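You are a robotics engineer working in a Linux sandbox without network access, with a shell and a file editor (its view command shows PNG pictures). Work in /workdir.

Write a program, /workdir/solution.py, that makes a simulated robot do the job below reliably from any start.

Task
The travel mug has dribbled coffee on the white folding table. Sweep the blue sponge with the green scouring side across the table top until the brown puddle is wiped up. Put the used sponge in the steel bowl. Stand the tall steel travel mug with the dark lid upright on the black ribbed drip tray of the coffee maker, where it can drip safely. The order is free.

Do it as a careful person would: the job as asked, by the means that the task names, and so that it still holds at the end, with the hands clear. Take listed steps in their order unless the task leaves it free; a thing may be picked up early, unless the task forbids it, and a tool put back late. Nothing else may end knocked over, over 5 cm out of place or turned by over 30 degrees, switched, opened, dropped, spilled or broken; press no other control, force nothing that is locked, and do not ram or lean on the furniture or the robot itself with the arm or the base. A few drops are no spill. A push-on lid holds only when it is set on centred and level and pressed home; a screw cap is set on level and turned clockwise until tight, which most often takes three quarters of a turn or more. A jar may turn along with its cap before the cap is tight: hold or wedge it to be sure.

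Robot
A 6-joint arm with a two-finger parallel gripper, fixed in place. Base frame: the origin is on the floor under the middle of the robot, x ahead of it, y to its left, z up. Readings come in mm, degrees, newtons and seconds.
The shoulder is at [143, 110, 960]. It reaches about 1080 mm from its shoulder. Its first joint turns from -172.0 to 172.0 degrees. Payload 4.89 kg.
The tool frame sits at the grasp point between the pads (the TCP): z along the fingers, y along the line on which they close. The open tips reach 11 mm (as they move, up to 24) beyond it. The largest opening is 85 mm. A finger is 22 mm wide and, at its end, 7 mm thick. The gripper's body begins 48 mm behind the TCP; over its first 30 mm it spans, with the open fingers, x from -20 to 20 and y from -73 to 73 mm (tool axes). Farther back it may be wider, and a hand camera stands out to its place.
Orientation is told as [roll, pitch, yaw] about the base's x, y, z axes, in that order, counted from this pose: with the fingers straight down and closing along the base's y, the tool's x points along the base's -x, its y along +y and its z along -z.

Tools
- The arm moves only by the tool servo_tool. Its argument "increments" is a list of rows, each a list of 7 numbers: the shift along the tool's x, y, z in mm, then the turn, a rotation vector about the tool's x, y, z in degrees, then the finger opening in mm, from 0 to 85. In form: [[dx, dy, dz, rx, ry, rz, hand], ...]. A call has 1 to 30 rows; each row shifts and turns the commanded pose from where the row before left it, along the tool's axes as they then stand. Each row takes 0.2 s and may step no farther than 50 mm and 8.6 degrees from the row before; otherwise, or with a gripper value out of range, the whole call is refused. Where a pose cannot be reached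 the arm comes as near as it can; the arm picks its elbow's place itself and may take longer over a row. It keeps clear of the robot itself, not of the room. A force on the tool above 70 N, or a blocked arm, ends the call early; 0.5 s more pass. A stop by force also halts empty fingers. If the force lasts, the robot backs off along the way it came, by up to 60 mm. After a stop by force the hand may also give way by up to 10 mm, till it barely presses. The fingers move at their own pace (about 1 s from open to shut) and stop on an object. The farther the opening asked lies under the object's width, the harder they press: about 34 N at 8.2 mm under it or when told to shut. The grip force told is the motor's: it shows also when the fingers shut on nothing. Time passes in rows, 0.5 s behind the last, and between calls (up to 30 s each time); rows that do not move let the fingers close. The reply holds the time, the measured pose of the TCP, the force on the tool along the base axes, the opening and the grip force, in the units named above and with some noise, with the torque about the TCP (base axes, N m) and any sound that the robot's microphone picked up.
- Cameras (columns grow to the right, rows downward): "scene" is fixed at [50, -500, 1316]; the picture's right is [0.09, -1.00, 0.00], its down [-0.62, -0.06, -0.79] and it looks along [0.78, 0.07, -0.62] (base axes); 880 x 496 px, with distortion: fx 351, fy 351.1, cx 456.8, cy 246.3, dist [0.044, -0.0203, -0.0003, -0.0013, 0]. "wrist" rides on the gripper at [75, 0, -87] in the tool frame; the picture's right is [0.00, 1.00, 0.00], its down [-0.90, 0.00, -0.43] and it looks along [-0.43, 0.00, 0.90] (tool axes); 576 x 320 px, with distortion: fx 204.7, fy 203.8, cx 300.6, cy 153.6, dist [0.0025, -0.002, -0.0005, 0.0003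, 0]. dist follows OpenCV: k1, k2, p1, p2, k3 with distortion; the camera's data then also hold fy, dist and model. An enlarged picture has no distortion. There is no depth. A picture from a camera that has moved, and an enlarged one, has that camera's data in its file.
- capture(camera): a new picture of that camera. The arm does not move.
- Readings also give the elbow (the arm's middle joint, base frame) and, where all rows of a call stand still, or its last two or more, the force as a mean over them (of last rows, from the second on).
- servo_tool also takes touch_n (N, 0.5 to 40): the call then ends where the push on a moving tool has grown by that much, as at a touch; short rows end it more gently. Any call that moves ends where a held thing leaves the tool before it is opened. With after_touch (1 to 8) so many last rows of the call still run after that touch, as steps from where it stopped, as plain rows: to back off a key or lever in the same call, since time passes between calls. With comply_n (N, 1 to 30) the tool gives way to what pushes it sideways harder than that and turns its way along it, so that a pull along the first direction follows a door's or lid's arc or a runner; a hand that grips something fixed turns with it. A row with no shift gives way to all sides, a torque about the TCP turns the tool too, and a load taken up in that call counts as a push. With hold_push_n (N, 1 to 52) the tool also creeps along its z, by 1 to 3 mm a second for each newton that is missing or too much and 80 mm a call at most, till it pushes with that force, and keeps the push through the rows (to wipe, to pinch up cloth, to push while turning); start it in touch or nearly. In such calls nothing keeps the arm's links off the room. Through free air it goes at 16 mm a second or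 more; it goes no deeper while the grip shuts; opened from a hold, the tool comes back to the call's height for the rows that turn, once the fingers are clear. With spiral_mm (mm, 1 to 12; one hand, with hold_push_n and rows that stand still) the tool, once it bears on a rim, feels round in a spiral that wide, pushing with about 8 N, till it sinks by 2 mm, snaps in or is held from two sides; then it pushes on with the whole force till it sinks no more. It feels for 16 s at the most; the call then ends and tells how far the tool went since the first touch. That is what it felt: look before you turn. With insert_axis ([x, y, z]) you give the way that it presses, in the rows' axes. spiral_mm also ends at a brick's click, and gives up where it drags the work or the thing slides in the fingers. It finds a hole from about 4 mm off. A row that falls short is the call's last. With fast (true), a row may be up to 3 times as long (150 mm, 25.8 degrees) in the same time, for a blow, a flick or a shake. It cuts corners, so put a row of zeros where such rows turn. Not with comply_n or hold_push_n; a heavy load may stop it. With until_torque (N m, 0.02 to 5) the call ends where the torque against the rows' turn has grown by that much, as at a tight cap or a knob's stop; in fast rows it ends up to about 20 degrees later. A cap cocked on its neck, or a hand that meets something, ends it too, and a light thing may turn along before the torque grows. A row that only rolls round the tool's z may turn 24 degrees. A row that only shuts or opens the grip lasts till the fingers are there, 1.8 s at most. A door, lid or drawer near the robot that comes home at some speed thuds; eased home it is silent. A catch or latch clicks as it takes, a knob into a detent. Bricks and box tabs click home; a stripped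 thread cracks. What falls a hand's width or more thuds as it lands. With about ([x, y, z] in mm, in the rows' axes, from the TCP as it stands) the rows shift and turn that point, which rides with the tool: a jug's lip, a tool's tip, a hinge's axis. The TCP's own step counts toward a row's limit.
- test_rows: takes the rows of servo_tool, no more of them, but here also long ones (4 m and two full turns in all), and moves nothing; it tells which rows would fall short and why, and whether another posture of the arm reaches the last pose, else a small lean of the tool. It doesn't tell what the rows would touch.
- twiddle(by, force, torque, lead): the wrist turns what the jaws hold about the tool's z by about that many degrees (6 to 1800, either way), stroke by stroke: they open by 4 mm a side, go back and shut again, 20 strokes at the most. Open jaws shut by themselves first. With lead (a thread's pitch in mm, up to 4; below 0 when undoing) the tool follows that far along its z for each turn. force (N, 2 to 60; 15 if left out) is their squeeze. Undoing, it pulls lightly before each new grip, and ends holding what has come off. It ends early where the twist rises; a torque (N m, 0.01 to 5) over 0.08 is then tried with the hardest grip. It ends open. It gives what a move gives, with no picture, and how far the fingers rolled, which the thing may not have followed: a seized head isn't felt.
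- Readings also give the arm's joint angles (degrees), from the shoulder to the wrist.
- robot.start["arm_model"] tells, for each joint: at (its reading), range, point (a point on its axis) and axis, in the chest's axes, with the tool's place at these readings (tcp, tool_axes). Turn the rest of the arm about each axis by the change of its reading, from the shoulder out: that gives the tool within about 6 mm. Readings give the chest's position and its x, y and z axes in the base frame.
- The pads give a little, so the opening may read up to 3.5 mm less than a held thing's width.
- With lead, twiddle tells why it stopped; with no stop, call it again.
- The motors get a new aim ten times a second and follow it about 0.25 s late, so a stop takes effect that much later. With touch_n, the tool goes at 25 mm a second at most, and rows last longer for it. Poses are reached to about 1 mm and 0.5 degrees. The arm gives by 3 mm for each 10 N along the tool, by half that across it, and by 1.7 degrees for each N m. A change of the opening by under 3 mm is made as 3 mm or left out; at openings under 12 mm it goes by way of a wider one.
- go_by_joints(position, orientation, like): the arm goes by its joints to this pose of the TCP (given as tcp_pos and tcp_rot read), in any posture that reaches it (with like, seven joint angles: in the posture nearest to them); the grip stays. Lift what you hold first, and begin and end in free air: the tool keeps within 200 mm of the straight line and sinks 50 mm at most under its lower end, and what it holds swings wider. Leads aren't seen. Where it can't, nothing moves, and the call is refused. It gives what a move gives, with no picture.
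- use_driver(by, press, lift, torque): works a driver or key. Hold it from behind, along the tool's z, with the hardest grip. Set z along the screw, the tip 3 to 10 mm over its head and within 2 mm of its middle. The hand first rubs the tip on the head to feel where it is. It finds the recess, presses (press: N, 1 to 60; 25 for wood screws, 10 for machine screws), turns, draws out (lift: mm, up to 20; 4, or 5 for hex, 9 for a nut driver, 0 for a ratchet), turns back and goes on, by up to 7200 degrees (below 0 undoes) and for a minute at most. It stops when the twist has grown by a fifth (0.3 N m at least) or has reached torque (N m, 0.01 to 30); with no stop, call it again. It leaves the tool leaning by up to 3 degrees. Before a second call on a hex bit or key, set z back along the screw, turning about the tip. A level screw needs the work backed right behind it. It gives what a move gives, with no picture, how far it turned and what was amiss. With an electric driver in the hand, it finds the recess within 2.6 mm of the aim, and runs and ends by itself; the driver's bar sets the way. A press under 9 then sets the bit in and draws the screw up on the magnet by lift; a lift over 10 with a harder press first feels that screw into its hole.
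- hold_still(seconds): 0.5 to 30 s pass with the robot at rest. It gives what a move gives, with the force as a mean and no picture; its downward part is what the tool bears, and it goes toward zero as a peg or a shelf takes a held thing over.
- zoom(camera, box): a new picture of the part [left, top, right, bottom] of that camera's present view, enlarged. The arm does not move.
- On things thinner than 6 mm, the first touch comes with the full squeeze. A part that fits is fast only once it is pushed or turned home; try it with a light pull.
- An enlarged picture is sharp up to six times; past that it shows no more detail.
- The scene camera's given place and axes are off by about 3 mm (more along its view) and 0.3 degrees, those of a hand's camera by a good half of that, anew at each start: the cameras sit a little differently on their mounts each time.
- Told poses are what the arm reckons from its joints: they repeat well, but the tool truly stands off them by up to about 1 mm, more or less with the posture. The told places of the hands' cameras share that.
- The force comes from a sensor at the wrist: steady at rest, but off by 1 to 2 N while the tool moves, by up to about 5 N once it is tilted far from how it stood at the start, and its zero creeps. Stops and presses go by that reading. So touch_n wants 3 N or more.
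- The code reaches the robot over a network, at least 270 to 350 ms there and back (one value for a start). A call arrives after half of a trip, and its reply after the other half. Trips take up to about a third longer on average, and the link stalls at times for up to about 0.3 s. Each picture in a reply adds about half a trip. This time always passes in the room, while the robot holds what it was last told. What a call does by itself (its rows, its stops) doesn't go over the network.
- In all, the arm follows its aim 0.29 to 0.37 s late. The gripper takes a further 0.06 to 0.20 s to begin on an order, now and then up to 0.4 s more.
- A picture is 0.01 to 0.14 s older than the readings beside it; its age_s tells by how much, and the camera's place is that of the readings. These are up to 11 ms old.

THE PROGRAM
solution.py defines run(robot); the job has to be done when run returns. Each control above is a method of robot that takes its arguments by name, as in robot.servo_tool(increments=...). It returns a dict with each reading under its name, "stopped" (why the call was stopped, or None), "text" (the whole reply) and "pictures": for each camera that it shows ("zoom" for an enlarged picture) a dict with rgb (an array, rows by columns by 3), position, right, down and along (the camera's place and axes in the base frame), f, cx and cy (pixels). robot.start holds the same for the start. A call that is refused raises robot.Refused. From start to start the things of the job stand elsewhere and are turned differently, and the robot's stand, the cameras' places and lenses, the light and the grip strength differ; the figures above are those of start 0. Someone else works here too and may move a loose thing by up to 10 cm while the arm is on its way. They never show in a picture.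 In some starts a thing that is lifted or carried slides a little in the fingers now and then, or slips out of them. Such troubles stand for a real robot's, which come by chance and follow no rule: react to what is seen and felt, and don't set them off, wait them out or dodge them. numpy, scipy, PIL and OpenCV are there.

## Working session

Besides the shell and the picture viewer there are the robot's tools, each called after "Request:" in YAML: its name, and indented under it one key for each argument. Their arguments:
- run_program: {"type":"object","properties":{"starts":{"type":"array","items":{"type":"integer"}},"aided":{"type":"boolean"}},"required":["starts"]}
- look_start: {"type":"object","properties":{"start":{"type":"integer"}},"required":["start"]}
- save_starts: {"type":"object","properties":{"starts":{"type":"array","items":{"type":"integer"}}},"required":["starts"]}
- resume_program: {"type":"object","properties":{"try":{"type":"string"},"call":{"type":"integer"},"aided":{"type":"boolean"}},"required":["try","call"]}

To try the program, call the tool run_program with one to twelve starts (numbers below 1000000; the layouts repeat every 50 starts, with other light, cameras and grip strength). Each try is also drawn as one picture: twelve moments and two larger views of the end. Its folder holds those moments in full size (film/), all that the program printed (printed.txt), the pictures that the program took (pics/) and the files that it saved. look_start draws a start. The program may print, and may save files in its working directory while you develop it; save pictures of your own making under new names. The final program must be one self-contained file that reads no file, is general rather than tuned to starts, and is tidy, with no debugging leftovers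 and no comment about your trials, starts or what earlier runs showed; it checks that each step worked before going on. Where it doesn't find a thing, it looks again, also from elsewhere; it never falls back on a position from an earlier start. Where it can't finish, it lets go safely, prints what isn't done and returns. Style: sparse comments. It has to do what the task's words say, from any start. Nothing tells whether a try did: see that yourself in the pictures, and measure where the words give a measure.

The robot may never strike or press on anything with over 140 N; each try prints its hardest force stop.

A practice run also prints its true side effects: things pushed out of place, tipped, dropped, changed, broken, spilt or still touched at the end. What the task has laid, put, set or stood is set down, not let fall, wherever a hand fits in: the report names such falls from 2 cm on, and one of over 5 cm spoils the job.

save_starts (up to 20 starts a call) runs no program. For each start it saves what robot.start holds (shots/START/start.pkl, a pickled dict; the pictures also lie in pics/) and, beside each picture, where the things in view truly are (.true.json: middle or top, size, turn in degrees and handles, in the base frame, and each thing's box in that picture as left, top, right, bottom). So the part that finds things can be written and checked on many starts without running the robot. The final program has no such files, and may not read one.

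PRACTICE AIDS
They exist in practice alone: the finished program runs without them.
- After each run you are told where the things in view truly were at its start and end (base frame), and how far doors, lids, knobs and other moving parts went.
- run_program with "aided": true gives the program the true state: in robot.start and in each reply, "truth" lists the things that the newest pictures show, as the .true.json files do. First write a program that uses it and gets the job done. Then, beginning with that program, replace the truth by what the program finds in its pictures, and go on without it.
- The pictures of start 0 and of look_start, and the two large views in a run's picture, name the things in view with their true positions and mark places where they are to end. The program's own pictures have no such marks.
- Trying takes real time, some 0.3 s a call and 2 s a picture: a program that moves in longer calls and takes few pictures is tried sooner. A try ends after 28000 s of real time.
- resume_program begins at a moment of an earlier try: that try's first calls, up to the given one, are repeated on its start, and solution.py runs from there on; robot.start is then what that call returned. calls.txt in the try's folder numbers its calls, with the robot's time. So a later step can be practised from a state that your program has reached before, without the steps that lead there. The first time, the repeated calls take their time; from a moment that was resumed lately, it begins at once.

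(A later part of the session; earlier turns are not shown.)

Request:
run_program:
  starts: [1,2,3,4,5,6]
  aided: true

```text
start 1: the program ran to its end; ended at 86 s after 47 calls; force stops 0; side effects: sponge was dropped, not set down; picture: runs/006_start1/film.png
truly, at the start (base frame, mm): sponge middle [303.0, -504.0, 736.0]; steel bowl middle [891.0, -317.0, 760.0], turned -125.0 degrees; travel mug middle [658.0, -559.0, 806.0], turned 135.0 degrees; coffee maker drip tray top [393.0, -760.0, 820.0], turned -135.0 degrees
truly, at the end (base frame, mm): sponge middle [884.0, -306.0, 756.0]; steel bowl middle [874.0, -317.0, 760.0], turned -119.0 degrees; travel mug middle [387.0, -759.0, 900.0], turned 148.0 degrees; coffee maker drip tray top [393.0, -760.0, 820.0], turned -135.0 degrees; travel mug lid middle [387.0, -759.0, 968.0], turned 148.0 degrees; coffee maker lid middle [391.0, -758.0, 1128.0], turned to -0.0 degrees (shut 0.0, open 80.0); pod coffee maker middle [398.0, -842.0, 971.0], turned -135.0 degrees; pod drawer middle [378.0, -831.0, 735.0], slid to 0.0 (shut 0.0, open 240.0); pod drawer stand middle [407.0, -859.0, 759.0], turned -135.0 degrees; coffee maker water tank middle [378.0, -948.0, 932.0], turned -135.0 degrees; medium cup key middle [464.0, -830.0, 1146.0], slid to -0.0 (shut 0.0, open 2.0); large cup key middle [431.0, -863.0, 1146.0], slid to -0.0 (shut 0.0, open 2.0); small cup key middle [497.0, -797.0, 1146.0], slid to -0.0 (shut 0.0, open 2.0); coffee maker power key middle [542.0, -830.0, 1146.0], slid to -0.0 (shut 0.0, open 2.0); silicone trivet middle [615.0, -559.0, 723.0], turned 135.0 degrees; can of dog food chicken middle [224.0, -1070.0, 970.0], turned -113.0 degrees
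truly, parts that move: coffee maker lid turns from 0 (shut) to 80 (open) degrees: -0 at the start, -0 to -0 on the way, -0 at the end; pod drawer slides from 0 (shut) to 240 (open) mm: 0 at the start, 0 to 0 on the way, 0 at the end; microwave start key slides from 0 (shut) to 2 (open) mm: -0 at the start, -0 to -0 on the way, -0 at the end; microwave time dial turns from 0 (shut) to 270 (open) degrees: 0 at the start, 0 to 0 on the way, 0 at the end; small cup key slides from 0 (shut) to 2 (open) mm: -0 at the start, -0 to -0 on the way, -0 at the end; medium cup key slides from 0 (shut) to 2 (open) mm: -0 at the start, -0 to -0 on the way, -0 at the end; large cup key slides from 0 (shut) to 2 (open) mm: -0 at the start, -0 to -0 on the way, -0 at the end; coffee maker power key slides from 0 (shut) to 2 (open) mm: -0 at the start, -0 to -0 on the way, -0 at the end
ap 85.3 0.1 t 51.2 None []
go [ 566.1 -467.1  900. ] [ -0. -50. -45.] -> [565.8, -466.7, 898.2] [-0.2, -49.8, -44.9] F [-1.3, 0.6, 1.1] gap 85.3 0.1 t 53.7 None []
go [ 594.4 -495.4  845. ] [  0. -75. -45.] -> [594.0, -495.8, 844.6] [-0.1, -74.8, -44.8] F [-0.4, 1.9, 1.9] gap 85.3 0.1 t 56.1 None []
go [ 655.9 -556.9  845. ] [  0. -75. -45.] -> [655.8, -557.0, 843.0] [-0.5, -74.8, -44.4] F [-1.9, 2.2, 0.9] gap 85.3 0.1 t 61.1 None []
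go [ 655.9 -556.9  845. ] [  0. -75. -45.] -> [655.7, -556.8, 843.3] [-0.6, -74.9, -44.3] F [-1.4, 2.5, 1.9] gap 72.5 36.7 t 63.3 None []
go [ 655.9 -556.9  860. ] [  0. -75. -45.] -> [655.9, -557.2, 857.7] [-0.4, -74.8, -44.5] F [-1.0, 2.8, -1.6] gap 72.5 36.9 t 65.6 None []
    ## travel mug [ 658. -559.  821.] rel [34.7  0.2 12.2] 0 None
go [ 499.1 -554.9  860. ] [  0. -75. -45.] -> [498.2, -554.7, 859.2] [-0.4, -74.9, -44.5] F [-0.8, 1.3, -1.5] gap 71.3 36.9 t 68.2 None []
    ## travel mug [ 499. -556.  819.] rel [38.4 -0.4 11.8] 5 None
go [ 378.9 -533.7  860. ] [  0. -75. -45.] -> [378.2, -533.6, 860.1] [-0.4, -74.9, -44.5] F [-0.4, 1.9, -0.9] gap 71.3 37.0 t 70.6 None []
    ## travel mug [ 378. -535.  820.] rel [38.5 -1.1 11.2] 5 None
go [ 378.9 -533.7  953. ] [  0. -75. -45.] -> [378.1, -533.7, 952.6] [-0.3, -74.8, -44.6] F [-1.1, 2.2, -1.0] gap 71.3 37.2 t 72.6 None []
    ## travel mug [ 378. -535.  912.] rel [39.  -1.  11.3] 5 None
go [ 308.1 -675.1  953. ] [  0. -75. -45.] -> [307.6, -675.3, 952.8] [-0.3, -74.9, -44.6] F [-0.7, 2.6, -0.8] gap 71.3 36.6 t 75.2 None []
    ## travel mug [ 308. -677.  913.] rel [38.1 -0.9 11.7] 5 None
go [ 390.9 -757.9  953. ] [  0. -75. -45.] -> [390.8, -757.9, 952.4] [-0.3, -74.9, -44.6] F [-1.8, 2.0, -1.5] gap 71.3 36.9 t 77.7 None []
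    ## travel mug [ 391. -759.  912.] rel [38.8 -0.6 11.3] 5 None
go [ 390.9 -757.9  930. ] [  0. -75. -45.] -> [390.4, -757.4, 943.2] [-0.7, -75.1, -44.2] F [-1.5, 2.2, 1.7] gap 71.3 37.0 t 80.4 stopped in row 6: the force on the tool changed by as much as was asked; the commanded pose now lies on the row's line, as far along as the tool got []
    ## travel mug [ 391. -759.  903.] rel [38.5 -0.6 11.8] 5 None
go [ 390.4 -757.4  943.2] [ -0.7 -75.1 -44.2] -> [390.4, -757.4, 943.3] [-0.1, -74.6, -44.8] F [-1.2, 2.2, 1.9] gap 85.3 0.1 t 82.3 None []
    ## travel mug [ 387. -759.  900.] rel [42.2 -3.4  9.9] 0 None
go [ 312.6 -679.6  943.2] [ -0.7 -75.1 -44.2] -> [312.9, -679.8, 943.8] [-0.1, -74.7, -44.8] F [-1.2, 1.9, 1.0] gap 85.3 0.1 t 84.9 None []

start 2: the program ran to its end; ended at 85 s after 47 calls; force stops 0; side effects: none; picture: runs/006_start2/film.png
truly, at the start (base frame, mm): sponge middle [207.0, -473.0, 736.0]; steel bowl middle [679.0, -133.0, 760.0], turned -93.0 degrees; travel mug middle [622.0, -523.0, 806.0], turned 135.0 degrees; coffee maker drip tray top [357.0, -724.0, 820.0], turned -135.0 degrees; travel mug lid middle [622.0, -523.0, 874.0], turned 135.0 degrees
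truly, at the end (base frame, mm): sponge middle [682.0, -130.0, 756.0]; steel bowl middle [682.0, -129.0, 760.0], turned -93.0 degrees; travel mug middle [357.0, -718.0, 900.0], turned 127.0 degrees; coffee maker drip tray top [357.0, -724.0, 820.0], turned -135.0 degrees; travel mug lid middle [357.0, -718.0, 968.0], turned 127.0 degrees; coffee maker lid middle [356.0, -723.0, 1128.0], turned to -0.0 degrees (shut 0.0, open 80.0); pod coffee maker middle [363.0, -807.0, 971.0], turned -135.0 degrees; pod drawer middle [343.0, -795.0, 735.0], slid to 0.0 (shut 0.0, open 240.0); pod drawer stand middle [371.0, -824.0, 759.0], turned -135.0 degrees; coffee maker water tank middle [343.0, -913.0, 932.0], turned -135.0 degrees; medium cup key middle [428.0, -795.0, 1146.0], slid to -0.0 (shut 0.0, open 2.0); small cup key middle [462.0, -762.0, 1146.0], slid to -0.0 (shut 0.0, open 2.0); large cup key middle [395.0, -828.0, 1146.0], slid to -0.0 (shut 0.0, open 2.0); coffee maker power key middle [506.0, -795.0, 1146.0], slid to -0.0 (shut 0.0, open 2.0); silicone trivet middle [580.0, -523.0, 723.0], turned 135.0 degrees; can of dog food chicken middle [189.0, -1035.0, 970.0], turned -113.0 degrees
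truly, parts that move: coffee maker lid turns from 0 (shut) to 80 (open) degrees: -0 at the start, -0 to -0 on the way, -0 at the end; small cup key slides from 0 (shut) to 2 (open) mm: -0 at the start, -0 to -0 on the way, -0 at the end; medium cup key slides from 0 (shut) to 2 (open) mm: -0 at the start, -0 to -0 on the way, -0 at the end; pod drawer slides from 0 (shut) to 240 (open) mm: 0 at the start, 0 to 0 on the way, 0 at the end; microwave start key slides from 0 (shut) to 2 (open) mm: -0 at the start, -0 to -0 on the way, -0 at the end; microwave stop key slides from 0 (shut) to 2 (open) mm: -0 at the start, -0 to -0 on the way, -0 at the end; microwave time dial turns from 0 (shut) to 270 (open) degrees: 0 at the start, 0 to 0 on the way, 0 at the end; large cup key slides from 0 (shut) to 2 (open) mm: -0 at the start, -0 to -0 on the way, -0 at the end
] gap 85.2 0.0 t 50.7 None []
go [ 530.1 -431.1  900. ] [ -0. -50. -45.] -> [530.4, -430.4, 900.3] [-0.3, -49.9, -45.0] F [0.5, 0.5, -0.3] gap 85.2 0.0 t 53.2 None []
go [ 558.4 -459.4  845. ] [  0. -75. -45.] -> [558.6, -459.0, 844.7] [-0.9, -74.8, -44.2] F [0.0, 0.5, 0.0] gap 85.2 0.1 t 55.5 None []
go [ 619.9 -520.9  845. ] [  0. -75. -45.] -> [619.7, -520.7, 844.4] [-0.5, -74.8, -44.4] F [0.1, 0.4, -0.7] gap 85.2 0.1 t 60.5 None []
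go [ 619.9 -520.9  845. ] [  0. -75. -45.] -> [619.6, -520.4, 844.6] [-0.6, -74.9, -44.3] F [0.6, 0.8, 0.4] gap 72.0 33.5 t 62.4 None []
go [ 619.9 -520.9  860. ] [  0. -75. -45.] -> [619.5, -520.5, 859.1] [-0.5, -74.8, -44.4] F [0.4, -0.5, -3.7] gap 72.0 33.9 t 64.5 None []
    ## travel mug [ 622. -524.  821.] rel [35.7 -0.7 14. ] 0 None
go [ 463.1 -518.9  860. ] [  0. -75. -45.] -> [462.2, -518.7, 860.0] [-0.5, -74.8, -44.4] F [0.2, 0.0, -3.3] gap 72.0 34.0 t 67.0 None []
    ## travel mug [ 465. -522.  822.] rel [35.6 -0.4 14. ] 0 None
go [ 342.9 -497.7  860. ] [  0. -75. -45.] -> [342.2, -496.7, 860.7] [-0.6, -74.8, -44.3] F [1.2, -0.3, -2.8] gap 72.0 33.9 t 69.3 None []
    ## travel mug [ 345. -500.  822.] rel [36.3 -0.4 14.2] 0 None
go [ 342.9 -497.7  953. ] [  0. -75. -45.] -> [342.6, -496.6, 953.9] [-0.6, -74.8, -44.4] F [0.4, -0.2, -3.4] gap 72.0 33.9 t 71.2 None []
    ## travel mug [ 345. -500.  916.] rel [35.5 -0.7 13.8] 0 None
go [ 272.1 -639.1  953. ] [  0. -75. -45.] -> [272.9, -637.7, 953.6] [-0.6, -74.8, -44.4] F [0.1, 0.1, -3.2] gap 72.0 34.2 t 74.7 None []
    ## travel mug [ 275. -641.  915.] rel [36.3 -0.8 13.7] 0 None
go [ 354.9 -721.9  953. ] [  0. -75. -45.] -> [355.4, -720.1, 953.9] [-0.6, -74.8, -44.4] F [0.3, -0.1, -3.3] gap 71.2 33.5 t 77.3 None []
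    ## travel mug [ 357. -722.  913.] rel [38.9 -0.2 13. ] 3 None
go [ 354.9 -721.9  930. ] [  0. -75. -45.] -> [354.4, -719.4, 943.0] [-0.7, -75.0, -44.3] F [0.1, -0.1, -1.3] gap 71.2 33.5 t 79.8 stopped in row 6: the force on the tool changed by as much as was asked; the commanded pose now lies on the row's line, as far along as the tool got []
    ## travel mug [ 356. -722.  902.] rel [38.8 -0.6 13.5] 3 None
go [ 354.4 -719.4  943. ] [ -0.7 -75.  -44.3] -> [354.4, -719.4, 943.0] [-0.8, -75.0, -44.2] F [0.3, 0.1, -0.5] gap 85.2 0.1 t 82.0 None []
    ## travel mug [ 357. -718.  900.] rel [41.3  3.  11.9] 0 None
go [ 276.6 -641.6  943. ] [ -0.7 -75.  -44.3] -> [276.8, -641.3, 943.3] [-0.9, -75.0, -44.1] F [0.6, 0.1, -0.6] gap 85.2 0.1 t 84.5 None []

start 3: the program ran to its end; ended at 83 s after 47 calls; force stops 0; side effects: none; picture: runs/006_start3/film.png
truly, at the start (base frame, mm): sponge middle [341.0, -352.0, 736.0]; steel bowl middle [798.0, -453.0, 760.0], turned 51.0 degrees; travel mug middle [622.0, -523.0, 806.0], turned 135.0 degrees; coffee maker drip tray top [357.0, -724.0, 820.0], turned -135.0 degrees; coffee maker lid middle [356.0, -723.0, 1128.0], turned to -0.0 degrees (shut 0.0, open 80.0); small cup key middle [462.0, -762.0, 1146.0], slid to -0.0 (shut 0.0, open 2.0); medium cup key middle [428.0, -795.0, 1146.0], slid to -0.0 (shut 0.0, open 2.0); travel mug lid middle [622.0, -523.0, 874.0], turned 135.0 degrees; coffee maker power key middle [506.0, -795.0, 1146.0], slid to -0.0 (shut 0.0, open 2.0); large cup key middle [395.0, -828.0, 1146.0], slid to -0.0 (shut 0.0, open 2.0); pod coffee maker middle [363.0, -807.0, 971.0], turned -135.0 degrees
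truly, at the end (base frame, mm): sponge middle [785.0, -446.0, 754.0]; steel bowl middle [795.0, -452.0, 760.0], turned 51.0 degrees; travel mug middle [357.0, -723.0, 900.0], turned 135.0 degrees; coffee maker drip tray top [357.0, -724.0, 820.0], turned -135.0 degrees; travel mug lid middle [357.0, -723.0, 968.0], turned 135.0 degrees; coffee maker lid middle [356.0, -723.0, 1128.0], turned to -0.0 degrees (shut 0.0, open 80.0); pod coffee maker middle [363.0, -807.0, 971.0], turned -135.0 degrees; pod drawer middle [343.0, -795.0, 735.0], slid to 0.0 (shut 0.0, open 240.0); pod drawer stand middle [371.0, -824.0, 759.0], turned -135.0 degrees; coffee maker water tank middle [343.0, -913.0, 932.0], turned -135.0 degrees; medium cup key middle [428.0, -795.0, 1146.0], slid to -0.0 (shut 0.0, open 2.0); large cup key middle [395.0, -828.0, 1146.0], slid to -0.0 (shut 0.0, open 2.0); small cup key middle [462.0, -762.0, 1146.0], slid to -0.0 (shut 0.0, open 2.0); coffee maker power key middle [506.0, -795.0, 1146.0], slid to -0.0 (shut 0.0, open 2.0); silicone trivet middle [580.0, -523.0, 723.0], turned 135.0 degrees; can of dog food chicken middle [189.0, -1035.0, 970.0], turned -113.0 degrees
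truly, parts that move: coffee maker lid turns from 0 (shut) to 80 (open) degrees: -0 at the start, -0 to -0 on the way, -0 at the end; small cup key slides from 0 (shut) to 2 (open) mm: -0 at the start, -0 to -0 on the way, -0 at the end; medium cup key slides from 0 (shut) to 2 (open) mm: -0 at the start, -0 to -0 on the way, -0 at the end; coffee maker power key slides from 0 (shut) to 2 (open) mm: -0 at the start, -0 to -0 on the way, -0 at the end; large cup key slides from 0 (shut) to 2 (open) mm: -0 at the start, -0 to -0 on the way, -0 at the end; pod drawer slides from 0 (shut) to 240 (open) mm: 0 at the start, 0 to 0 on the way, 0 at the end
 -458.1, 978.9] [-0.2, -10.1, -44.9] F [-0.6, -1.0, -0.3] gap 85.3 0.0 t 50.1 None []
go [ 530.1 -431.1  900. ] [ -0. -50. -45.] -> [529.1, -429.2, 899.5] [-0.1, -49.8, -45.1] F [1.3, -4.8, -1.5] gap 85.3 0.0 t 52.5 None []
go [ 558.4 -459.4  845. ] [  0. -75. -45.] -> [557.5, -457.9, 843.7] [-0.5, -74.9, -44.8] F [1.1, -6.5, -2.1] gap 85.3 0.2 t 54.7 None []
go [ 619.9 -520.9  845. ] [  0. -75. -45.] -> [618.7, -519.8, 844.1] [-0.5, -75.0, -44.8] F [0.9, -6.1, -2.3] gap 85.3 0.1 t 59.6 None []
go [ 619.9 -520.9  845. ] [  0. -75. -45.] -> [618.6, -519.6, 844.3] [-0.5, -75.0, -44.7] F [1.2, -5.4, -1.7] gap 72.4 24.5 t 61.6 None []
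go [ 619.9 -520.9  860. ] [  0. -75. -45.] -> [618.4, -519.9, 858.6] [-0.5, -74.9, -44.8] F [0.7, -6.3, -5.1] gap 72.4 25.0 t 63.6 None []
    ## travel mug [ 622. -524.  820.] rel [35.9 -0.4 15.2] 0 None
go [ 463.1 -518.9  860. ] [  0. -75. -45.] -> [461.7, -517.0, 859.8] [-0.5, -75.0, -44.7] F [1.3, -6.5, -4.9] gap 72.4 24.7 t 66.2 None []
    ## travel mug [ 465. -521.  821.] rel [36.1 -0.5 15. ] 0 None
go [ 342.9 -497.7  860. ] [  0. -75. -45.] -> [341.3, -495.2, 860.2] [-0.5, -75.0, -44.7] F [1.2, -6.5, -4.9] gap 72.4 24.9 t 68.5 None []
    ## travel mug [ 345. -500.  822.] rel [35.3 -0.8 15.7] 0 None
go [ 342.9 -497.7  953. ] [  0. -75. -45.] -> [341.0, -494.8, 953.0] [-0.4, -74.9, -44.8] F [1.4, -6.0, -5.0] gap 72.4 24.5 t 70.4 None []
    ## travel mug [ 344. -499.  915.] rel [35.4 -0.8 14.8] 0 None
go [ 272.1 -639.1  953. ] [  0. -75. -45.] -> [270.2, -636.7, 952.9] [-0.5, -75.0, -44.8] F [1.2, -6.1, -4.8] gap 72.4 24.2 t 72.9 None []
    ## travel mug [ 274. -641.  915.] rel [35.1 -0.4 15.3] 0 None
go [ 354.9 -721.9  953. ] [  0. -75. -45.] -> [352.5, -718.8, 953.1] [-0.6, -75.0, -44.7] F [1.2, -5.8, -4.4] gap 72.4 24.7 t 75.5 None []
    ## travel mug [ 356. -723.  915.] rel [35.4 -0.5 15.1] 0 None
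go [ 354.9 -721.9  930. ] [  0. -75. -45.] -> [353.3, -719.2, 938.4] [-1.1, -75.1, -44.1] F [1.7, -6.4, -2.7] gap 72.4 24.2 t 78.3 stopped in row 8: the force on the tool changed by as much as was asked; the commanded pose now lies on the row's line, as far along as the tool got []
    ## travel mug [ 356. -724.  900.] rel [35.8 -1.3 15. ] 0 None
go [ 353.3 -719.2  938.4] [ -1.1 -75.1 -44.1] -> [353.3, -719.2, 938.4] [-1.2, -75.1, -44.1] F [1.0, -6.1, -2.0] gap 85.3 0.1 t 80.2 None []
go [ 275.5 -641.4  938.4] [ -1.1 -75.1 -44.1] -> [275.0, -640.6, 939.0] [-1.2, -75.1, -44.1] F [0.8, -6.6, -2.5] gap 85.3 0.1 t 82.7 None []

start 4: the program ran to its end; ended at 82 s after 47 calls; force stops 0; side effects: travel mug/cap is still touched; picture: runs/006_start4/film.png
truly, at the start (base frame, mm): sponge middle [421.0, -425.0, 736.0]; steel bowl middle [778.0, -222.0, 760.0], turned 129.0 degrees; travel mug middle [622.0, -523.0, 806.0], turned 135.0 degrees; coffee maker drip tray top [357.0, -724.0, 820.0], turned -135.0 degrees; travel mug lid middle [622.0, -523.0, 874.0], turned 135.0 degrees
truly, at the end (base frame, mm): sponge middle [778.0, -222.0, 755.0]; steel bowl middle [778.0, -222.0, 760.0], turned 129.0 degrees; travel mug middle [315.0, -660.0, 899.0], turned -178.0 degrees; coffee maker drip tray top [357.0, -724.0, 820.0], turned -135.0 degrees; travel mug lid middle [311.0, -656.0, 967.0], turned -178.0 degrees; coffee maker lid middle [356.0, -723.0, 1128.0], turned to -0.0 degrees (shut 0.0, open 80.0); pod coffee maker middle [363.0, -807.0, 971.0], turned -135.0 degrees; pod drawer middle [343.0, -795.0, 735.0], slid to 0.0 (shut 0.0, open 240.0); pod drawer stand middle [371.0, -824.0, 759.0], turned -135.0 degrees;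 coffee maker water tank middle [343.0, -913.0, 932.0], turned -135.0 degrees; medium cup key middle [428.0, -795.0, 1146.0], slid to -0.0 (shut 0.0, open 2.0); small cup key middle [462.0, -762.0, 1146.0], slid to -0.0 (shut 0.0, open 2.0); large cup key middle [395.0, -828.0, 1146.0], slid to -0.0 (shut 0.0, open 2.0); coffee maker power key middle [506.0, -795.0, 1146.0], slid to -0.0 (shut 0.0, open 2.0); silicone trivet middle [580.0, -523.0, 723.0], turned 135.0 degrees; can of dog food chicken middle [189.0, -1035.0, 970.0], turned -113.0 degrees
truly, parts that move: coffee maker lid turns from 0 (shut) to 80 (open) degrees: -0 at the start, -0 to -0 on the way, -0 at the end; small cup key slides from 0 (shut) to 2 (open) mm: -0 at the start, -0 to -0 on the way, -0 at the end; medium cup key slides from 0 (shut) to 2 (open) mm: -0 at the start, -0 to -0 on the way, -0 at the end; pod drawer slides from 0 (shut) to 240 (open) mm: 0 at the start, 0 to 0 on the way, 0 at the end; microwave start key slides from 0 (shut) to 2 (open) mm: -0 at the start, -0 to -0 on the way, -0 at the end; microwave time dial turns from 0 (shut) to 270 (open) degrees: 0 at the start, 0 to 0 on the way, 0 at the end; microwave stop key slides from 0 (shut) to 2 (open) mm: -0 at the start, -0 to -0 on the way, -0 at the end; large cup key slides from 0 (shut) to 2 (open) mm: -0 at the start, -0 to -0 on the way, -0 at the end
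0.2, 0.6] gap 85.1 0.0 t 49.2 None []
go [ 530.1 -431.1  900. ] [ -0. -50. -45.] -> [529.9, -429.1, 899.0] [0.4, -50.1, -45.4] F [-2.3, 0.7, 3.0] gap 85.1 0.1 t 51.5 None []
go [ 558.4 -459.4  845. ] [  0. -75. -45.] -> [558.1, -458.4, 843.3] [0.0, -74.9, -45.1] F [-3.2, 0.6, 3.0] gap 85.1 0.0 t 53.7 None []
go [ 619.9 -520.9  845. ] [  0. -75. -45.] -> [619.6, -520.0, 843.5] [0.1, -75.0, -45.2] F [-3.8, 0.7, 3.0] gap 85.1 0.0 t 58.6 None []
go [ 619.9 -520.9  845. ] [  0. -75. -45.] -> [619.3, -519.9, 843.8] [0.2, -75.1, -45.4] F [-5.0, 0.7, 3.8] gap 72.3 32.8 t 60.7 None []
go [ 619.9 -520.9  860. ] [  0. -75. -45.] -> [619.5, -519.9, 858.3] [0.1, -75.0, -45.2] F [-3.9, 1.3, 0.0] gap 72.3 32.9 t 62.8 None []
    ## travel mug [ 623. -523.  821.] rel [34.8  0.3 14.2] 0 None
go [ 463.1 -518.9  860. ] [  0. -75. -45.] -> [462.3, -516.9, 858.4] [0.0, -75.1, -45.1] F [-3.2, 1.8, 0.1] gap 70.1 33.0 t 65.3 None []
    ## travel mug [ 457. -512.  817.] rel [41.9 -0.3  3.7] 15 None
go [ 342.9 -497.7  860. ] [  0. -75. -45.] -> [342.4, -495.9, 858.4] [0.1, -75.0, -45.2] F [-3.5, 1.0, 1.0] gap 70.1 33.0 t 67.7 None []
    ## travel mug [ 337. -491.  817.] rel [41.9 -0.4  3.7] 15 None
go [ 342.9 -497.7  953. ] [  0. -75. -45.] -> [342.3, -496.1, 950.8] [0.1, -75.0, -45.2] F [-3.3, 2.1, 0.7] gap 70.1 32.7 t 69.6 None []
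    ## travel mug [ 337. -491.  909.] rel [42.3 -0.1  3.7] 15 None
go [ 272.1 -639.1  953. ] [  0. -75. -45.] -> [270.9, -636.9, 950.4] [0.1, -75.0, -45.2] F [-3.1, 2.1, 0.0] gap 70.1 33.2 t 72.2 None []
    ## travel mug [ 266. -632.  909.] rel [41.8  0.   4. ] 15 None
go [ 354.9 -721.9  953. ] [  0. -75. -45.] -> [353.5, -719.4, 950.7] [0.0, -75.0, -45.1] F [-2.9, 1.7, 0.3] gap 70.1 33.0 t 74.7 None []
    ## travel mug [ 348. -714.  909.] rel [42.3 -0.1  3.3] 15 None
go [ 354.9 -721.9  930. ] [  0. -75. -45.] -> [353.7, -719.4, 948.8] [-0.2, -75.1, -44.9] F [-2.9, 1.6, 2.9] gap 70.1 32.9 t 76.7 stopped in row 3: the force on the tool changed by as much as was asked; the commanded pose now lies on the row's line, as far along as the tool got []
go [ 353.7 -719.4  948.8] [ -0.2 -75.1 -44.9] -> [353.7, -719.2, 948.9] [-0.2, -75.1, -44.9] F [-2.8, 2.4, 2.8] gap 85.1 0.1 t 78.6 None []
    ## travel mug [ 353. -704.  905.] rel [45.3 10.3  0.4] 8 None
go [ 275.9 -641.6  948.8] [ -0.2 -75.1 -44.9] -> [276.0, -641.1, 949.5] [-0.5, -75.2, -44.6] F [-3.1, 2.2, 3.7] gap 85.1 0.1 t 81.1 None []
    ## travel mug [ 315. -660.  899.] rel [38.3 14.3 52.5] 5 None

start 5: the program ran to its end; ended at 85 s after 47 calls; force stops 0; side effects: none; picture: runs/006_start5/film.png
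truly, at the start (base frame, mm): sponge middle [349.0, -474.0, 736.0]; steel bowl middle [931.0, -289.0, 760.0], turned -157.0 degrees; travel mug middle [693.0, -523.0, 806.0], turned 135.0 degrees; coffee maker drip tray top [428.0, -724.0, 820.0], turned -135.0 degrees; coffee maker lid middle [426.0, -723.0, 1128.0], turned to -0.0 degrees (shut 0.0, open 80.0); large cup key middle [466.0, -828.0, 1146.0], slid to -0.0 (shut 0.0, open 2.0); medium cup key middle [499.0, -795.0, 1146.0], slid to -0.0 (shut 0.0, open 2.0); small cup key middle [532.0, -762.0, 1146.0], slid to -0.0 (shut 0.0, open 2.0); pod coffee maker middle [433.0, -807.0, 971.0], turned -135.0 degrees
truly, at the end (base frame, mm): sponge middle [933.0, -288.0, 756.0]; steel bowl middle [942.0, -288.0, 760.0], turned -157.0 degrees; travel mug middle [433.0, -737.0, 900.0], turned 119.0 degrees; coffee maker drip tray top [428.0, -724.0, 820.0], turned -135.0 degrees; travel mug lid middle [433.0, -737.0, 968.0], turned 119.0 degrees; coffee pod middle [379.0, -710.0, 750.0], turned 172.0 degrees; coffee pod middle [429.0, -660.0, 750.0], turned 135.0 degrees; coffee pod middle [329.0, -760.0, 750.0], turned -151.0 degrees; pod coffee maker middle [433.0, -807.0, 971.0], turned -135.0 degrees; coffee maker lid middle [426.0, -723.0, 1128.0], turned to -0.0 degrees (shut 0.0, open 80.0); coffee pod middle [377.0, -808.0, 750.0], turned -3.0 degrees; coffee pod middle [279.0, -810.0, 750.0], turned -114.0 degrees; pod drawer middle [413.0, -795.0, 735.0], slid to 0.0 (shut 0.0, open 240.0); pod drawer stand middle [442.0, -824.0, 759.0], turned -135.0 degrees; coffee maker water tank middle [414.0, -913.0, 932.0], turned -135.0 degrees; medium cup key middle [499.0, -795.0, 1146.0], slid to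 -0.0 (shut 0.0, open 2.0)
truly, parts that move: coffee maker lid turns from 0 (shut) to 80 (open) degrees: -0 at the start, -0 to -0 on the way, -0 at the end; large cup key slides from 0 (shut) to 2 (open) mm: -0 at the start, -0 to -0 on the way, -0 at the end; medium cup key slides from 0 (shut) to 2 (open) mm: -0 at the start, -0 to -0 on the way, -0 at the end; small cup key slides from 0 (shut) to 2 (open) mm: -0 at the start, -0 to -0 on the way, -0 at the end; pod drawer slides from 0 (shut) to 240 (open) mm: 0 at the start, 0 to 0 on the way, 0 at the end; microwave start key slides from 0 (shut) to 2 (open) mm: -0 at the start, -0 to -0 on the way, -0 at the end; microwave time dial turns from 0 (shut) to 270 (open) degrees: 0 at the start, 0 to 0 on the way, 0 at the end; microwave stop key slides from 0 (shut) to 2 (open) mm: -0 at the start, -0 to -0 on the way, -0 at the end
, 0.3, -0.5] gap 85.2 0.2 t 53.3 None []
go [ 629.4 -459.4  845. ] [  0. -75. -45.] -> [619.1, -458.1, 824.1] [0.6, -75.0, -45.6] F [1.4, -0.5, -0.2] gap 85.2 0.1 t 55.7 None []
go [ 690.9 -520.9  845. ] [  0. -75. -45.] -> [680.4, -518.7, 824.4] [0.1, -75.1, -45.1] F [2.2, 1.9, -0.2] gap 85.2 1.2 t 60.7 None []
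    ## travel mug [ 696. -527.  806.] rel [13.4  5.2 21.1] 0 None
go [ 690.9 -520.9  845. ] [  0. -75. -45.] -> [680.1, -518.8, 824.9] [0.8, -75.1, -45.7] F [0.2, 2.8, 1.4] gap 74.4 32.8 t 62.7 None []
    ## travel mug [ 696. -534.  806.] rel [12.6  0.5 26.1] 0 None
go [ 690.9 -520.9  860. ] [  0. -75. -45.] -> [680.7, -519.3, 838.5] [0.2, -75.0, -45.2] F [1.2, -0.4, -3.3] gap 71.3 33.0 t 64.7 None []
    ## travel mug [ 699. -538.  818.] rel [13.  -0.3 30.6] 2 None
go [ 534.1 -518.9  860. ] [  0. -75. -45.] -> [523.2, -516.7, 839.3] [0.1, -75.0, -45.1] F [1.6, -0.6, -3.0] gap 71.3 32.9 t 67.3 None []
    ## travel mug [ 542. -535.  819.] rel [12.8  0.4 30.6] 2 None
go [ 413.9 -497.7  860. ] [  0. -75. -45.] -> [403.2, -495.5, 839.1] [0.1, -75.0, -45.1] F [1.9, -0.7, -2.7] gap 71.3 33.1 t 69.7 None []
    ## travel mug [ 422. -514.  819.] rel [12.6  0.2 30.7] 2 None
go [ 413.9 -497.7  953. ] [  0. -75. -45.] -> [403.6, -495.8, 932.5] [0.1, -75.0, -45.2] F [1.1, -0.7, -3.1] gap 71.3 32.9 t 71.7 None []
    ## travel mug [ 422. -514.  912.] rel [13.1  0.1 30.3] 2 None
go [ 343.1 -639.1  953. ] [  0. -75. -45.] -> [332.3, -636.8, 932.3] [0.2, -75.0, -45.2] F [1.0, -0.8, -3.0] gap 71.3 32.9 t 74.3 None []
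    ## travel mug [ 351. -655.  912.] rel [12.9  0.4 30.5] 2 None
go [ 425.9 -721.9  953. ] [  0. -75. -45.] -> [415.5, -718.9, 932.5] [0.1, -75.0, -45.2] F [1.2, -0.3, -2.8] gap 71.3 32.8 t 77.0 None []
    ## travel mug [ 434. -737.  912.] rel [13.1  0.3 30.3] 2 None
go [ 425.9 -721.9  930. ] [  0. -75. -45.] -> [414.8, -719.0, 922.3] [0.3, -75.0, -45.3] F [1.3, -0.6, -1.4] gap 71.3 33.5 t 79.5 stopped in row 6: the force on the tool changed by as much as was asked; the commanded pose now lies on the row's line, as far along as the tool got []
    ## travel mug [ 434. -737.  902.] rel [12.8  0.8 30.7] 2 None
go [ 414.8 -719.   922.3] [  0.3 -75.  -45.3] -> [415.1, -719.0, 922.3] [0.2, -75.0, -45.3] F [1.2, -0.4, -0.5] gap 85.2 0.0 t 81.5 None []
    ## travel mug [ 433. -737.  900.] rel [15.  -0.1 30.3] 0 None
go [ 337.  -641.2  922.3] [  0.3 -75.  -45.3] -> [337.1, -641.1, 922.0] [0.2, -75.0, -45.3] F [1.4, -0.8, -0.5] gap 85.2 0.0 t 84.1 None []

start 6: the program ran to its end; ended at 84 s after 47 calls; force stops 0; side effects: none; picture: runs/006_start6/film.png
truly, at the start (base frame, mm): sponge middle [300.0, -475.0, 736.0]; steel bowl middle [787.0, -254.0, 760.0], turned 122.0 degrees; travel mug middle [622.0, -523.0, 806.0], turned 135.0 degrees; coffee maker drip tray top [357.0, -724.0, 820.0], turned -135.0 degrees; travel mug lid middle [622.0, -523.0, 874.0], turned 135.0 degrees
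truly, at the end (base frame, mm): sponge middle [787.0, -253.0, 756.0]; steel bowl middle [787.0, -254.0, 760.0], turned 122.0 degrees; travel mug middle [358.0, -724.0, 900.0], turned 135.0 degrees; coffee maker drip tray top [357.0, -724.0, 820.0], turned -135.0 degrees; travel mug lid middle [358.0, -724.0, 968.0], turned 135.0 degrees; pod coffee maker middle [363.0, -807.0, 971.0], turned -135.0 degrees; coffee maker lid middle [356.0, -723.0, 1128.0], turned to -0.0 degrees (shut 0.0, open 80.0); pod drawer middle [343.0, -795.0, 735.0], slid to 0.0 (shut 0.0, open 240.0); pod drawer stand middle [371.0, -824.0, 759.0], turned -135.0 degrees; coffee maker water tank middle [343.0, -913.0, 932.0], turned -135.0 degrees; medium cup key middle [428.0, -795.0, 1146.0], slid to -0.0 (shut 0.0, open 2.0); small cup key middle [462.0, -762.0, 1146.0], slid to -0.0 (shut 0.0, open 2.0); large cup key middle [395.0, -828.0, 1146.0], slid to -0.0 (shut 0.0, open 2.0); coffee maker power key middle [506.0, -795.0, 1146.0], slid to -0.0 (shut 0.0, open 2.0); silicone trivet middle [580.0, -523.0, 723.0], turned 135.0 degrees; can of dog food chicken middle [189.0, -1035.0, 970.0], turned -113.0 degrees
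truly, parts that move: coffee maker lid turns from 0 (shut) to 80 (open) degrees: -0 at the start, -0 to -0 on the way, -0 at the end; small cup key slides from 0 (shut) to 2 (open) mm: -0 at the start, -0 to -0 on the way, -0 at the end; medium cup key slides from 0 (shut) to 2 (open) mm: -0 at the start, -0 to -0 on the way, -0 at the end; pod drawer slides from 0 (shut) to 240 (open) mm: 0 at the start, 0 to 0 on the way, 0 at the end; microwave start key slides from 0 (shut) to 2 (open) mm: -0 at the start, -0 to -0 on the way, -0 at the end; microwave time dial turns from 0 (shut) to 270 (open) degrees: 0 at the start, 0 to 0 on the way, 0 at the end; large cup key slides from 0 (shut) to 2 (open) mm: -0 at the start, -0 to -0 on the way, -0 at the end; coffee maker power key slides from 0 (shut) to 2 (open) mm: -0 at the start, -0 to -0 on the way, -0 at the end
-> [558.0, -460.7, 978.5] [-0.3, -9.9, -44.8] F [0.0, -0.6, 0.2] gap 85.3 0.1 t 49.2 None []
go [ 530.1 -431.1  900. ] [ -0. -50. -45.] -> [529.3, -432.1, 898.1] [-0.4, -49.6, -44.7] F [1.0, -1.2, 0.9] gap 85.3 0.1 t 51.9 None []
go [ 558.4 -459.4  845. ] [  0. -75. -45.] -> [557.7, -460.2, 843.1] [-0.5, -74.8, -44.3] F [2.3, -1.6, 2.2] gap 85.3 0.0 t 55.0 None []
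go [ 619.9 -520.9  845. ] [  0. -75. -45.] -> [619.4, -520.9, 842.8] [-0.5, -74.8, -44.3] F [1.9, -1.7, 1.9] gap 85.3 0.1 t 60.0 None []
go [ 619.9 -520.9  845. ] [  0. -75. -45.] -> [619.3, -520.8, 843.0] [-0.7, -74.8, -44.1] F [2.1, -0.8, 2.8] gap 72.3 22.4 t 62.0 None []
go [ 619.9 -520.9  860. ] [  0. -75. -45.] -> [619.4, -520.9, 857.9] [-0.5, -74.7, -44.3] F [2.4, -1.5, -0.9] gap 72.3 22.7 t 64.0 None []
    ## travel mug [ 622. -524.  821.] rel [34.6 -0.4 13.4] 0 None
go [ 463.1 -518.9  860. ] [  0. -75. -45.] -> [462.6, -519.0, 858.7] [-0.5, -74.8, -44.3] F [1.8, -1.6, -0.8] gap 72.3 22.5 t 66.5 None []
    ## travel mug [ 466. -522.  822.] rel [34.3  0.3 13.9] 0 None
go [ 342.9 -497.7  860. ] [  0. -75. -45.] -> [341.9, -498.4, 859.4] [-0.6, -74.8, -44.2] F [2.1, -1.7, -0.8] gap 72.3 22.8 t 68.9 None []
    ## travel mug [ 345. -501.  822.] rel [35.1  0.4 13.6] 0 None
go [ 342.9 -497.7  953. ] [  0. -75. -45.] -> [342.8, -498.2, 953.1] [-0.5, -74.7, -44.3] F [1.9, -1.8, -1.0] gap 72.3 22.4 t 70.8 None []
    ## travel mug [ 346. -501.  916.] rel [34.7  0.3 13.7] 0 None
go [ 272.1 -639.1  953. ] [  0. -75. -45.] -> [272.2, -639.5, 952.8] [-0.6, -74.7, -44.3] F [2.2, -2.0, -0.8] gap 72.3 22.7 t 73.4 None []
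    ## travel mug [ 275. -642.  916.] rel [34.6  0.2 13.1] 0 None
go [ 354.9 -721.9  953. ] [  0. -75. -45.] -> [355.3, -722.2, 951.9] [-0.5, -74.7, -44.3] F [2.0, -1.8, -1.0] gap 72.3 22.6 t 76.0 None []
    ## travel mug [ 358. -725.  915.] rel [34.6 -0.1 13.3] 0 None
go [ 354.9 -721.9  930. ] [  0. -75. -45.] -> [355.8, -721.4, 937.1] [-1.0, -74.8, -43.7] F [2.1, -1.8, 2.0] gap 72.3 22.8 t 78.8 stopped in row 8: the force on the tool changed by as much as was asked; the commanded pose now lies on the row's line, as far along as the tool got []
    ## travel mug [ 358. -724.  900.] rel [34.9 -0.1 13. ] 0 None
go [ 355.8 -721.4  937.1] [ -1.  -74.8 -43.7] -> [354.9, -721.6, 937.0] [-1.0, -74.8, -43.8] F [2.1, -1.6, 1.8] gap 85.3 0.1 t 80.6 None []
go [ 278.  -643.6  937.1] [ -1.  -74.8 -43.7] -> [277.2, -643.2, 937.5] [-1.0, -74.9, -43.8] F [2.2, -1.8, 1.6] gap 85.3 0.0 t 83.2 None []
```

```bash
cd /workdir/runs; f(){ sed -e 's/np.float64//g; s/ \[\]$//; s/ None$//; s/the force on the tool changed.*/touch/; s/  */ /g' | cut -c1-230; }; echo == 1; head -32 006_start1/printed.txt | f; echo == 5; sed -n '3,32p' 006_start5/printed.txt | f | grep -v '##' | tail -12; for i in 2 3 4 6; do echo == $i; grep '## s' 006_start$i/printed.txt | f; done; ls 006_start1 | head -30
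```

```text
== 1
 ## sponge [ 303. -504. 736.] rel [ 169.8 -318.6 347.7] None 752.0
 ## steel bowl [ 891. -317. 760.] rel [-418.6 -132.6 323.7] 0
 ## travel mug [ 658. -559. 806.] rel [-185.1 -374.2 277.7] 0
go [ 450. -350. 1080.] [ 0. 0. -45.] -> [449.9, -350.9, 1080.9] [0.0, 0.2, -44.9] F [-0.7, -0.7, -0.5] gap 85.3 0.2 t 2.1
go [ 267.6 -468.6 900. ] [0. 0. 0.] -> [267.1, -468.2, 900.5] [0.2, -0.2, 0.0] F [0.1, -0.1, -0.2] gap 85.3 0.2 t 5.4
go [ 303. -504. 810.] [0. 0. 0.] -> [303.0, -503.4, 809.7] [0.3, -0.1, -0.1] F [-1.1, -0.1, -0.1] gap 85.3 0.1 t 7.0
go [ 303. -504. 754.] [0. 0. 0.] -> [302.9, -503.9, 754.0] [0.2, -0.1, -0.1] F [-1.1, 0.1, 0.9] gap 85.3 0.1 t 9.3
go [ 303. -504. 754.] [0. 0. 0.] -> [302.8, -504.5, 757.2] [0.1, -0.1, -0.1] F [-0.9, 0.0, 3.4] gap 43.5 5.9 t 12.3
go [ 303. -504. 790.] [0. 0. 0.] -> [302.4, -503.9, 790.7] [0.0, -0.1, -0.1] F [-1.5, -0.3, -0.9] gap 42.3 5.4 t 13.9
 ## sponge [ 303. -504. 765.] rel [-0.6 -0.1 25.7] None 783.0
go [ 513.2 -356.9 790. ] [ 0. 0. -45.] -> [513.6, -356.6, 790.3] [0.0, 0.0, -45.1] F [-0.7, -0.1, 0.1] gap 42.3 5.1 t 16.4
 ## sponge [ 514. -357. 765.] rel [-0.6 -0. 25.3] None 783.0
go [ 513.2 -356.9 750. ] [ 0. 0. -45.] -> [513.6, -357.4, 753.8] [0.0, -0.1, -45.1] F [-1.2, 0.4, 8.3] gap 43.2 8.2 t 18.5
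 ## sponge [ 514. -358. 736.] rel [-0.7 -0.1 17.8] None 752.0
go [ 612.2 -258. 750. ] [ 0. 0. -45.] -> [611.9, -259.4, 753.2] [-0.3, -0.1, -45.1] F [-3.1, -2.9, 7.1] gap 43.2 8.0 t 21.5
 ## sponge [ 611. -263. 736.] rel [-1.9 -3.2 17.2] None 753.0
go [ 520.3 -349.9 750. ] [ 0. 0. -45.] -> [521.9, -348.7, 752.9] [0.4, -0.1, -45.1] F [1.2, 2.3, 6.4] gap 43.2 7.7 t 24.3
 ## sponge [ 524. -348. 736.] rel [-1. 2. 16.9] None 753.0
go [ 520.3 -349.9 830. ] [ 0. 0. -45.] -> [520.7, -349.6, 830.0] [0.0, 0.0, -45.1] F [-1.2, -0.9, -1.1] gap 42.3 5.8 t 26.1
 ## sponge [ 521. -351. 804.] rel [-1.2 -0.8 26. ] None 823.0
go [ 534.4 -335.7 880. ] [ 0. 0. -45.] -> [535.0, -335.4, 880.3] [0.0, 0.0, -45.1] F [-1.0, -1.0, -1.0] gap 42.3 5.8 t 27.5
 ## sponge [ 535. -336. 855.] rel [-0.4 -0.4 25.3] None 873.0
go [ 933.4 -359.4 900. ] [ 0. 0. -45.] -> [895.5, -356.6, 897.9] [0.1, -0.4, -45.1] F [-1.3, -0.2, 0.5] gap 42.3 5.1 t 30.9
 ## sponge [ 896. -358. 872.] rel [-1.3 -0.6 25.9] None 891.0
go [ 891. -317. 860.] [ 0. 0. -45.] -> [853.6, -314.1, 857.2] [0.1, -0.5, -45.1] F [-0.6, -1.1, -0.1] gap 42.3 5.4 t 33.0
 ## sponge [ 854. -315. 832.] rel [-0.9 -0.4 25.2] None 850.0
go [ 891. -317. 790.] [ 0. 0. -45.] -> [853.8, -314.2, 787.4] [0.1, -0.4, -45.1] F [0.4, -0.1, 0.7] gap 42.3 5.2 t 35.6
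 ## sponge [ 854. -315. 763.] rel [-0.7 -0.4 24.4] None 782.0
 ## steel bowl [ 873. -316. 772.] rel [-14.8 12.3 15.4] 21
go [ 891. -317. 745.] [ 0. 0. -45.] -> [854.5, -314.4, 776.8] [0.2, -0.5, -45.1] F [-0.6, -1.0, 2.8] gap 43.2 5.9 t 37.5 stopped in row 5: touch
 ## sponge [ 856. -316. 757.] rel [-2. -0.1 19.8] None 780.0
 ## steel bowl [ 875. -316. 771.] rel [-15.6 13.4 6. ] 19
== 5
go [ 349. -474. 790.] [ 0. 0. 10.9] -> [348.8, -474.1, 789.8] [-0.3, 0.0, 11.0] F [-0.5, 0.3, -0.4] gap 42.8 5.2 t 13.4
go [ 548.2 -320.9 790. ] [ 0. 0. -45.] -> [548.2, -320.8, 789.8] [0.1, -0.1, -45.0] F [-0.3, 0.5, -0.1] gap 42.8 5.6 t 16.2
go [ 548.2 -320.9 750. ] [ 0. 0. -45.] -> [548.8, -321.5, 753.5] [0.1, -0.2, -45.0] F [-0.3, 0.9, 8.7] gap 43.7 8.6 t 18.3
go [ 647.2 -222. 750. ] [ 0. 0. -45.] -> [646.0, -224.1, 752.5] [-0.3, -0.3, -45.0] F [-3.4, -2.5, 7.5] gap 43.7 7.8 t 21.3
go [ 555.3 -313.9 750. ] [ 0. 0. -45.] -> [556.4, -313.6, 752.7] [0.4, -0.3, -44.9] F [2.3, 2.7, 7.0] gap 43.7 7.5 t 24.1
go [ 555.3 -313.9 830. ] [ 0. 0. -45.] -> [555.2, -313.7, 830.0] [0.1, -0.2, -45.0] F [-0.3, 0.6, -0.9] gap 42.8 5.3 t 26.0
go [ 569.4 -299.7 880. ] [ 0. 0. -45.] -> [569.2, -299.6, 880.1] [0.1, -0.2, -45.0] F [0.2, 0.4, -0.3] gap 42.8 5.6 t 27.4
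go [ 973.4 -331.4 900. ] [ 0. 0. -45.] -> [906.9, -325.9, 896.7] [0.1, -0.2, -45.0] F [0.0, 0.4, -0.2] gap 42.8 5.6 t 30.4
go [ 931. -289. 860.] [ 0. 0. -45.] -> [864.7, -283.6, 856.5] [0.1, -0.2, -45.0] F [0.1, 0.8, -0.3] gap 42.8 4.6 t 32.4
go [ 931. -289. 790.] [ 0. 0. -45.] -> [864.4, -283.9, 787.1] [0.1, -0.1, -45.0] F [-0.5, 0.5, 0.9] gap 42.8 5.5 t 34.9
go [ 931. -289. 745.] [ 0. 0. -45.] -> [864.8, -284.1, 776.0] [0.1, -0.2, -45.0] F [-0.6, -0.1, 1.5] gap 43.1 6.4 t 36.7 stopped in row 5: touch
go [ 864.8 -284.1 776. ] [ 0.1 -0.2 -45. ] -> [864.5, -284.1, 775.2] [0.1, -0.2, -45.0] F [-0.2, 0.5, -0.3] gap 67.9 0.2 t 38.5
== 2
 ## sponge [ 207. -473. 736.] rel [ 260.7 -255.1 338.5] None 752.0
 ## steel bowl [ 679. -133. 760.] rel [-211.9 84.1 313.1] 0
 ## sponge [ 207. -473. 765.] rel [ 0.1 -0.1 25.1] None 783.0
 ## sponge [ 478. -322. 765.] rel [-0.4 -0.2 24.8] None 783.0
 ## sponge [ 477. -322. 736.] rel [ 0. -0.4 17.1] None 752.0
 ## sponge [ 574. -227. 736.] rel [-0.9 -3.3 16.3] None 753.0
 ## steel bowl [ 682. -129. 760.] rel [ -8. 142.3 -7.7] 0
 ## sponge [ 487. -312. 736.] rel [ 0. 2.1 16.8] None 753.0
 ## sponge [ 484. -315. 805.] rel [-0.3 -1.1 25.8] None 824.0
 ## sponge [ 499. -300. 855.] rel [-0.1 -0.3 25.5] None 874.0
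 ## sponge [ 725. -172. 875.] rel [ 0.2 -0.6 25.4] None 894.0
 ## sponge [ 683. -130. 835.] rel [-0.6 -0.1 25.3] None 854.0
 ## sponge [ 682. -130. 765.] rel [-0.2 -0.5 25.6] None 784.0
 ## sponge [ 683. -130. 750.] rel [-0.2 -0. 21. ] None 768.0
 ## sponge [ 682. -130. 756.] rel [ 0.5 -0.8 13.9] None 772.0
== 3
 ## sponge [ 341. -352. 736.] rel [ 15.6 100.6 375.9] None 752.0
 ## steel bowl [ 798. -453. 760.] rel [-441.3 -1.2 352.7] 0
 ## sponge [ 341. -352. 765.] rel [-0.2 0.3 26. ] None 784.0
 ## sponge [ 477. -321. 765.] rel [-0.1 -0.6 25.2] None 783.0
 ## sponge [ 477. -322. 736.] rel [-0.4 -0.8 17.6] None 752.0
 ## sponge [ 573. -227. 736.] rel [-0.6 -3.8 17.1] None 753.0
 ## sponge [ 487. -312. 736.] rel [ 0.1 1.8 17.1] None 753.0
 ## sponge [ 484. -314. 805.] rel [-0.3 -0.3 25.8] None 824.0
 ## sponge [ 498. -301. 855.] rel [-0.6 -1.1 25.8] None 874.0
 ## sponge [ 825. -487. 874.] rel [ 0. -0.6 25.4] None 892.0
 ## sponge [ 783. -445. 834.] rel [-0.3 -0.3 25.7] None 853.0
 ## sponge [ 783. -445. 765.] rel [ 0.1 -0.4 24.9] None 785.0
 ## sponge [ 784. -446. 749.] rel [-0.3 -0.7 19.7] None 779.0
 ## steel bowl [ 796. -452. 760.] rel [-13.1 3.6 8.8] 0
 ## sponge [ 785. -446. 754.] rel [-1.7 0.8 13.8] None 782.0
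== 4
 ## sponge [ 421. -425. 736.] rel [ -9. -188.4 381.1] None 752.0
 ## steel bowl [ 778. -222. 760.] rel [-366.3 14. 356.1] 0
 ## sponge [ 421. -425. 765.] rel [ 0.4 -0. 25.2] None 783.0
 ## sponge [ 478. -321. 765.] rel [-0.1 0.2 25.2] None 783.0
 ## sponge [ 478. -321. 736.] rel [ 0. 0.6 17.6] None 752.0
 ## sponge [ 574. -225. 736.] rel [ 0.5 -2.8 16.9] None 753.0
 ## sponge [ 488. -311. 736.] rel [-0.5 3. 16.9] None 753.0
 ## sponge [ 484. -313. 805.] rel [ 0.4 0.1 25.4] None 823.0
 ## sponge [ 499. -299. 855.] rel [ 0.2 0.5 25.8] None 874.0
 ## sponge [ 820. -264. 875.] rel [ 0. -0.6 25.3] None 893.0
 ## sponge [ 778. -221. 835.] rel [ 0.3 0.1 25.7] None 854.0
 ## sponge [ 779. -222. 765.] rel [-0.4 -0.1 25.7] None 784.0
 ## sponge [ 779. -222. 748.] rel [-0.5 0.2 20.3] None 766.0
 ## sponge [ 778. -222. 755.] rel [ 0.2 -0.6 12.3] None 771.0
== 6
 ## sponge [ 300. -475. 736.] rel [ 182.7 -243.6 395.5] None 752.0
 ## steel bowl [ 787. -254. 760.] rel [-303.9 -21.8 370.3] 0
 ## sponge [ 300. -475. 765.] rel [-0. -0.3 25.1] None 783.0
 ## sponge [ 477. -320. 765.] rel [ 0.6 0.1 25.1] None 783.0
 ## sponge [ 477. -321. 736.] rel [ 0.2 -0.1 17.1] None 752.0
 ## sponge [ 574. -225. 736.] rel [ 0.1 -2.4 16.8] None 753.0
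 ## sponge [ 487. -311. 736.] rel [ 0.6 2.8 16.5] None 753.0
 ## sponge [ 484. -313. 806.] rel [ 0.5 0.1 24.9] None 824.0
 ## sponge [ 499. -299. 855.] rel [-0.1 0.1 25.6] None 874.0
 ## sponge [ 829. -295. 875.] rel [ 0.1 -0.4 25.4] None 894.0
 ## sponge [ 787. -253. 835.] rel [-0.3 0.3 25.6] None 854.0
 ## sponge [ 787. -253. 765.] rel [ 0.4 0.1 25.4] None 784.0
 ## sponge [ 787. -253. 748.] rel [ 1. 0. 19.4] None 767.0
 ## sponge [ 787. -253. 756.] rel [ 0.1 -0.4 9.3] None 772.0
calls.txt
film
film.png
pics
printed.txt
solution.py
v_00_over.pkl
v_01_sponge.pkl
v_02_held.pkl
v_03_bowl.pkl
v_04_bowl2.pkl
v_05_inbowl.pkl
v_06_tray.pkl
v_07_mugtop.pkl
v_08_mug40.pkl
v_09_mug15.pkl
v_10_mugheld.pkl
v_11_mugheld2.pkl
v_12_done.pkl
```

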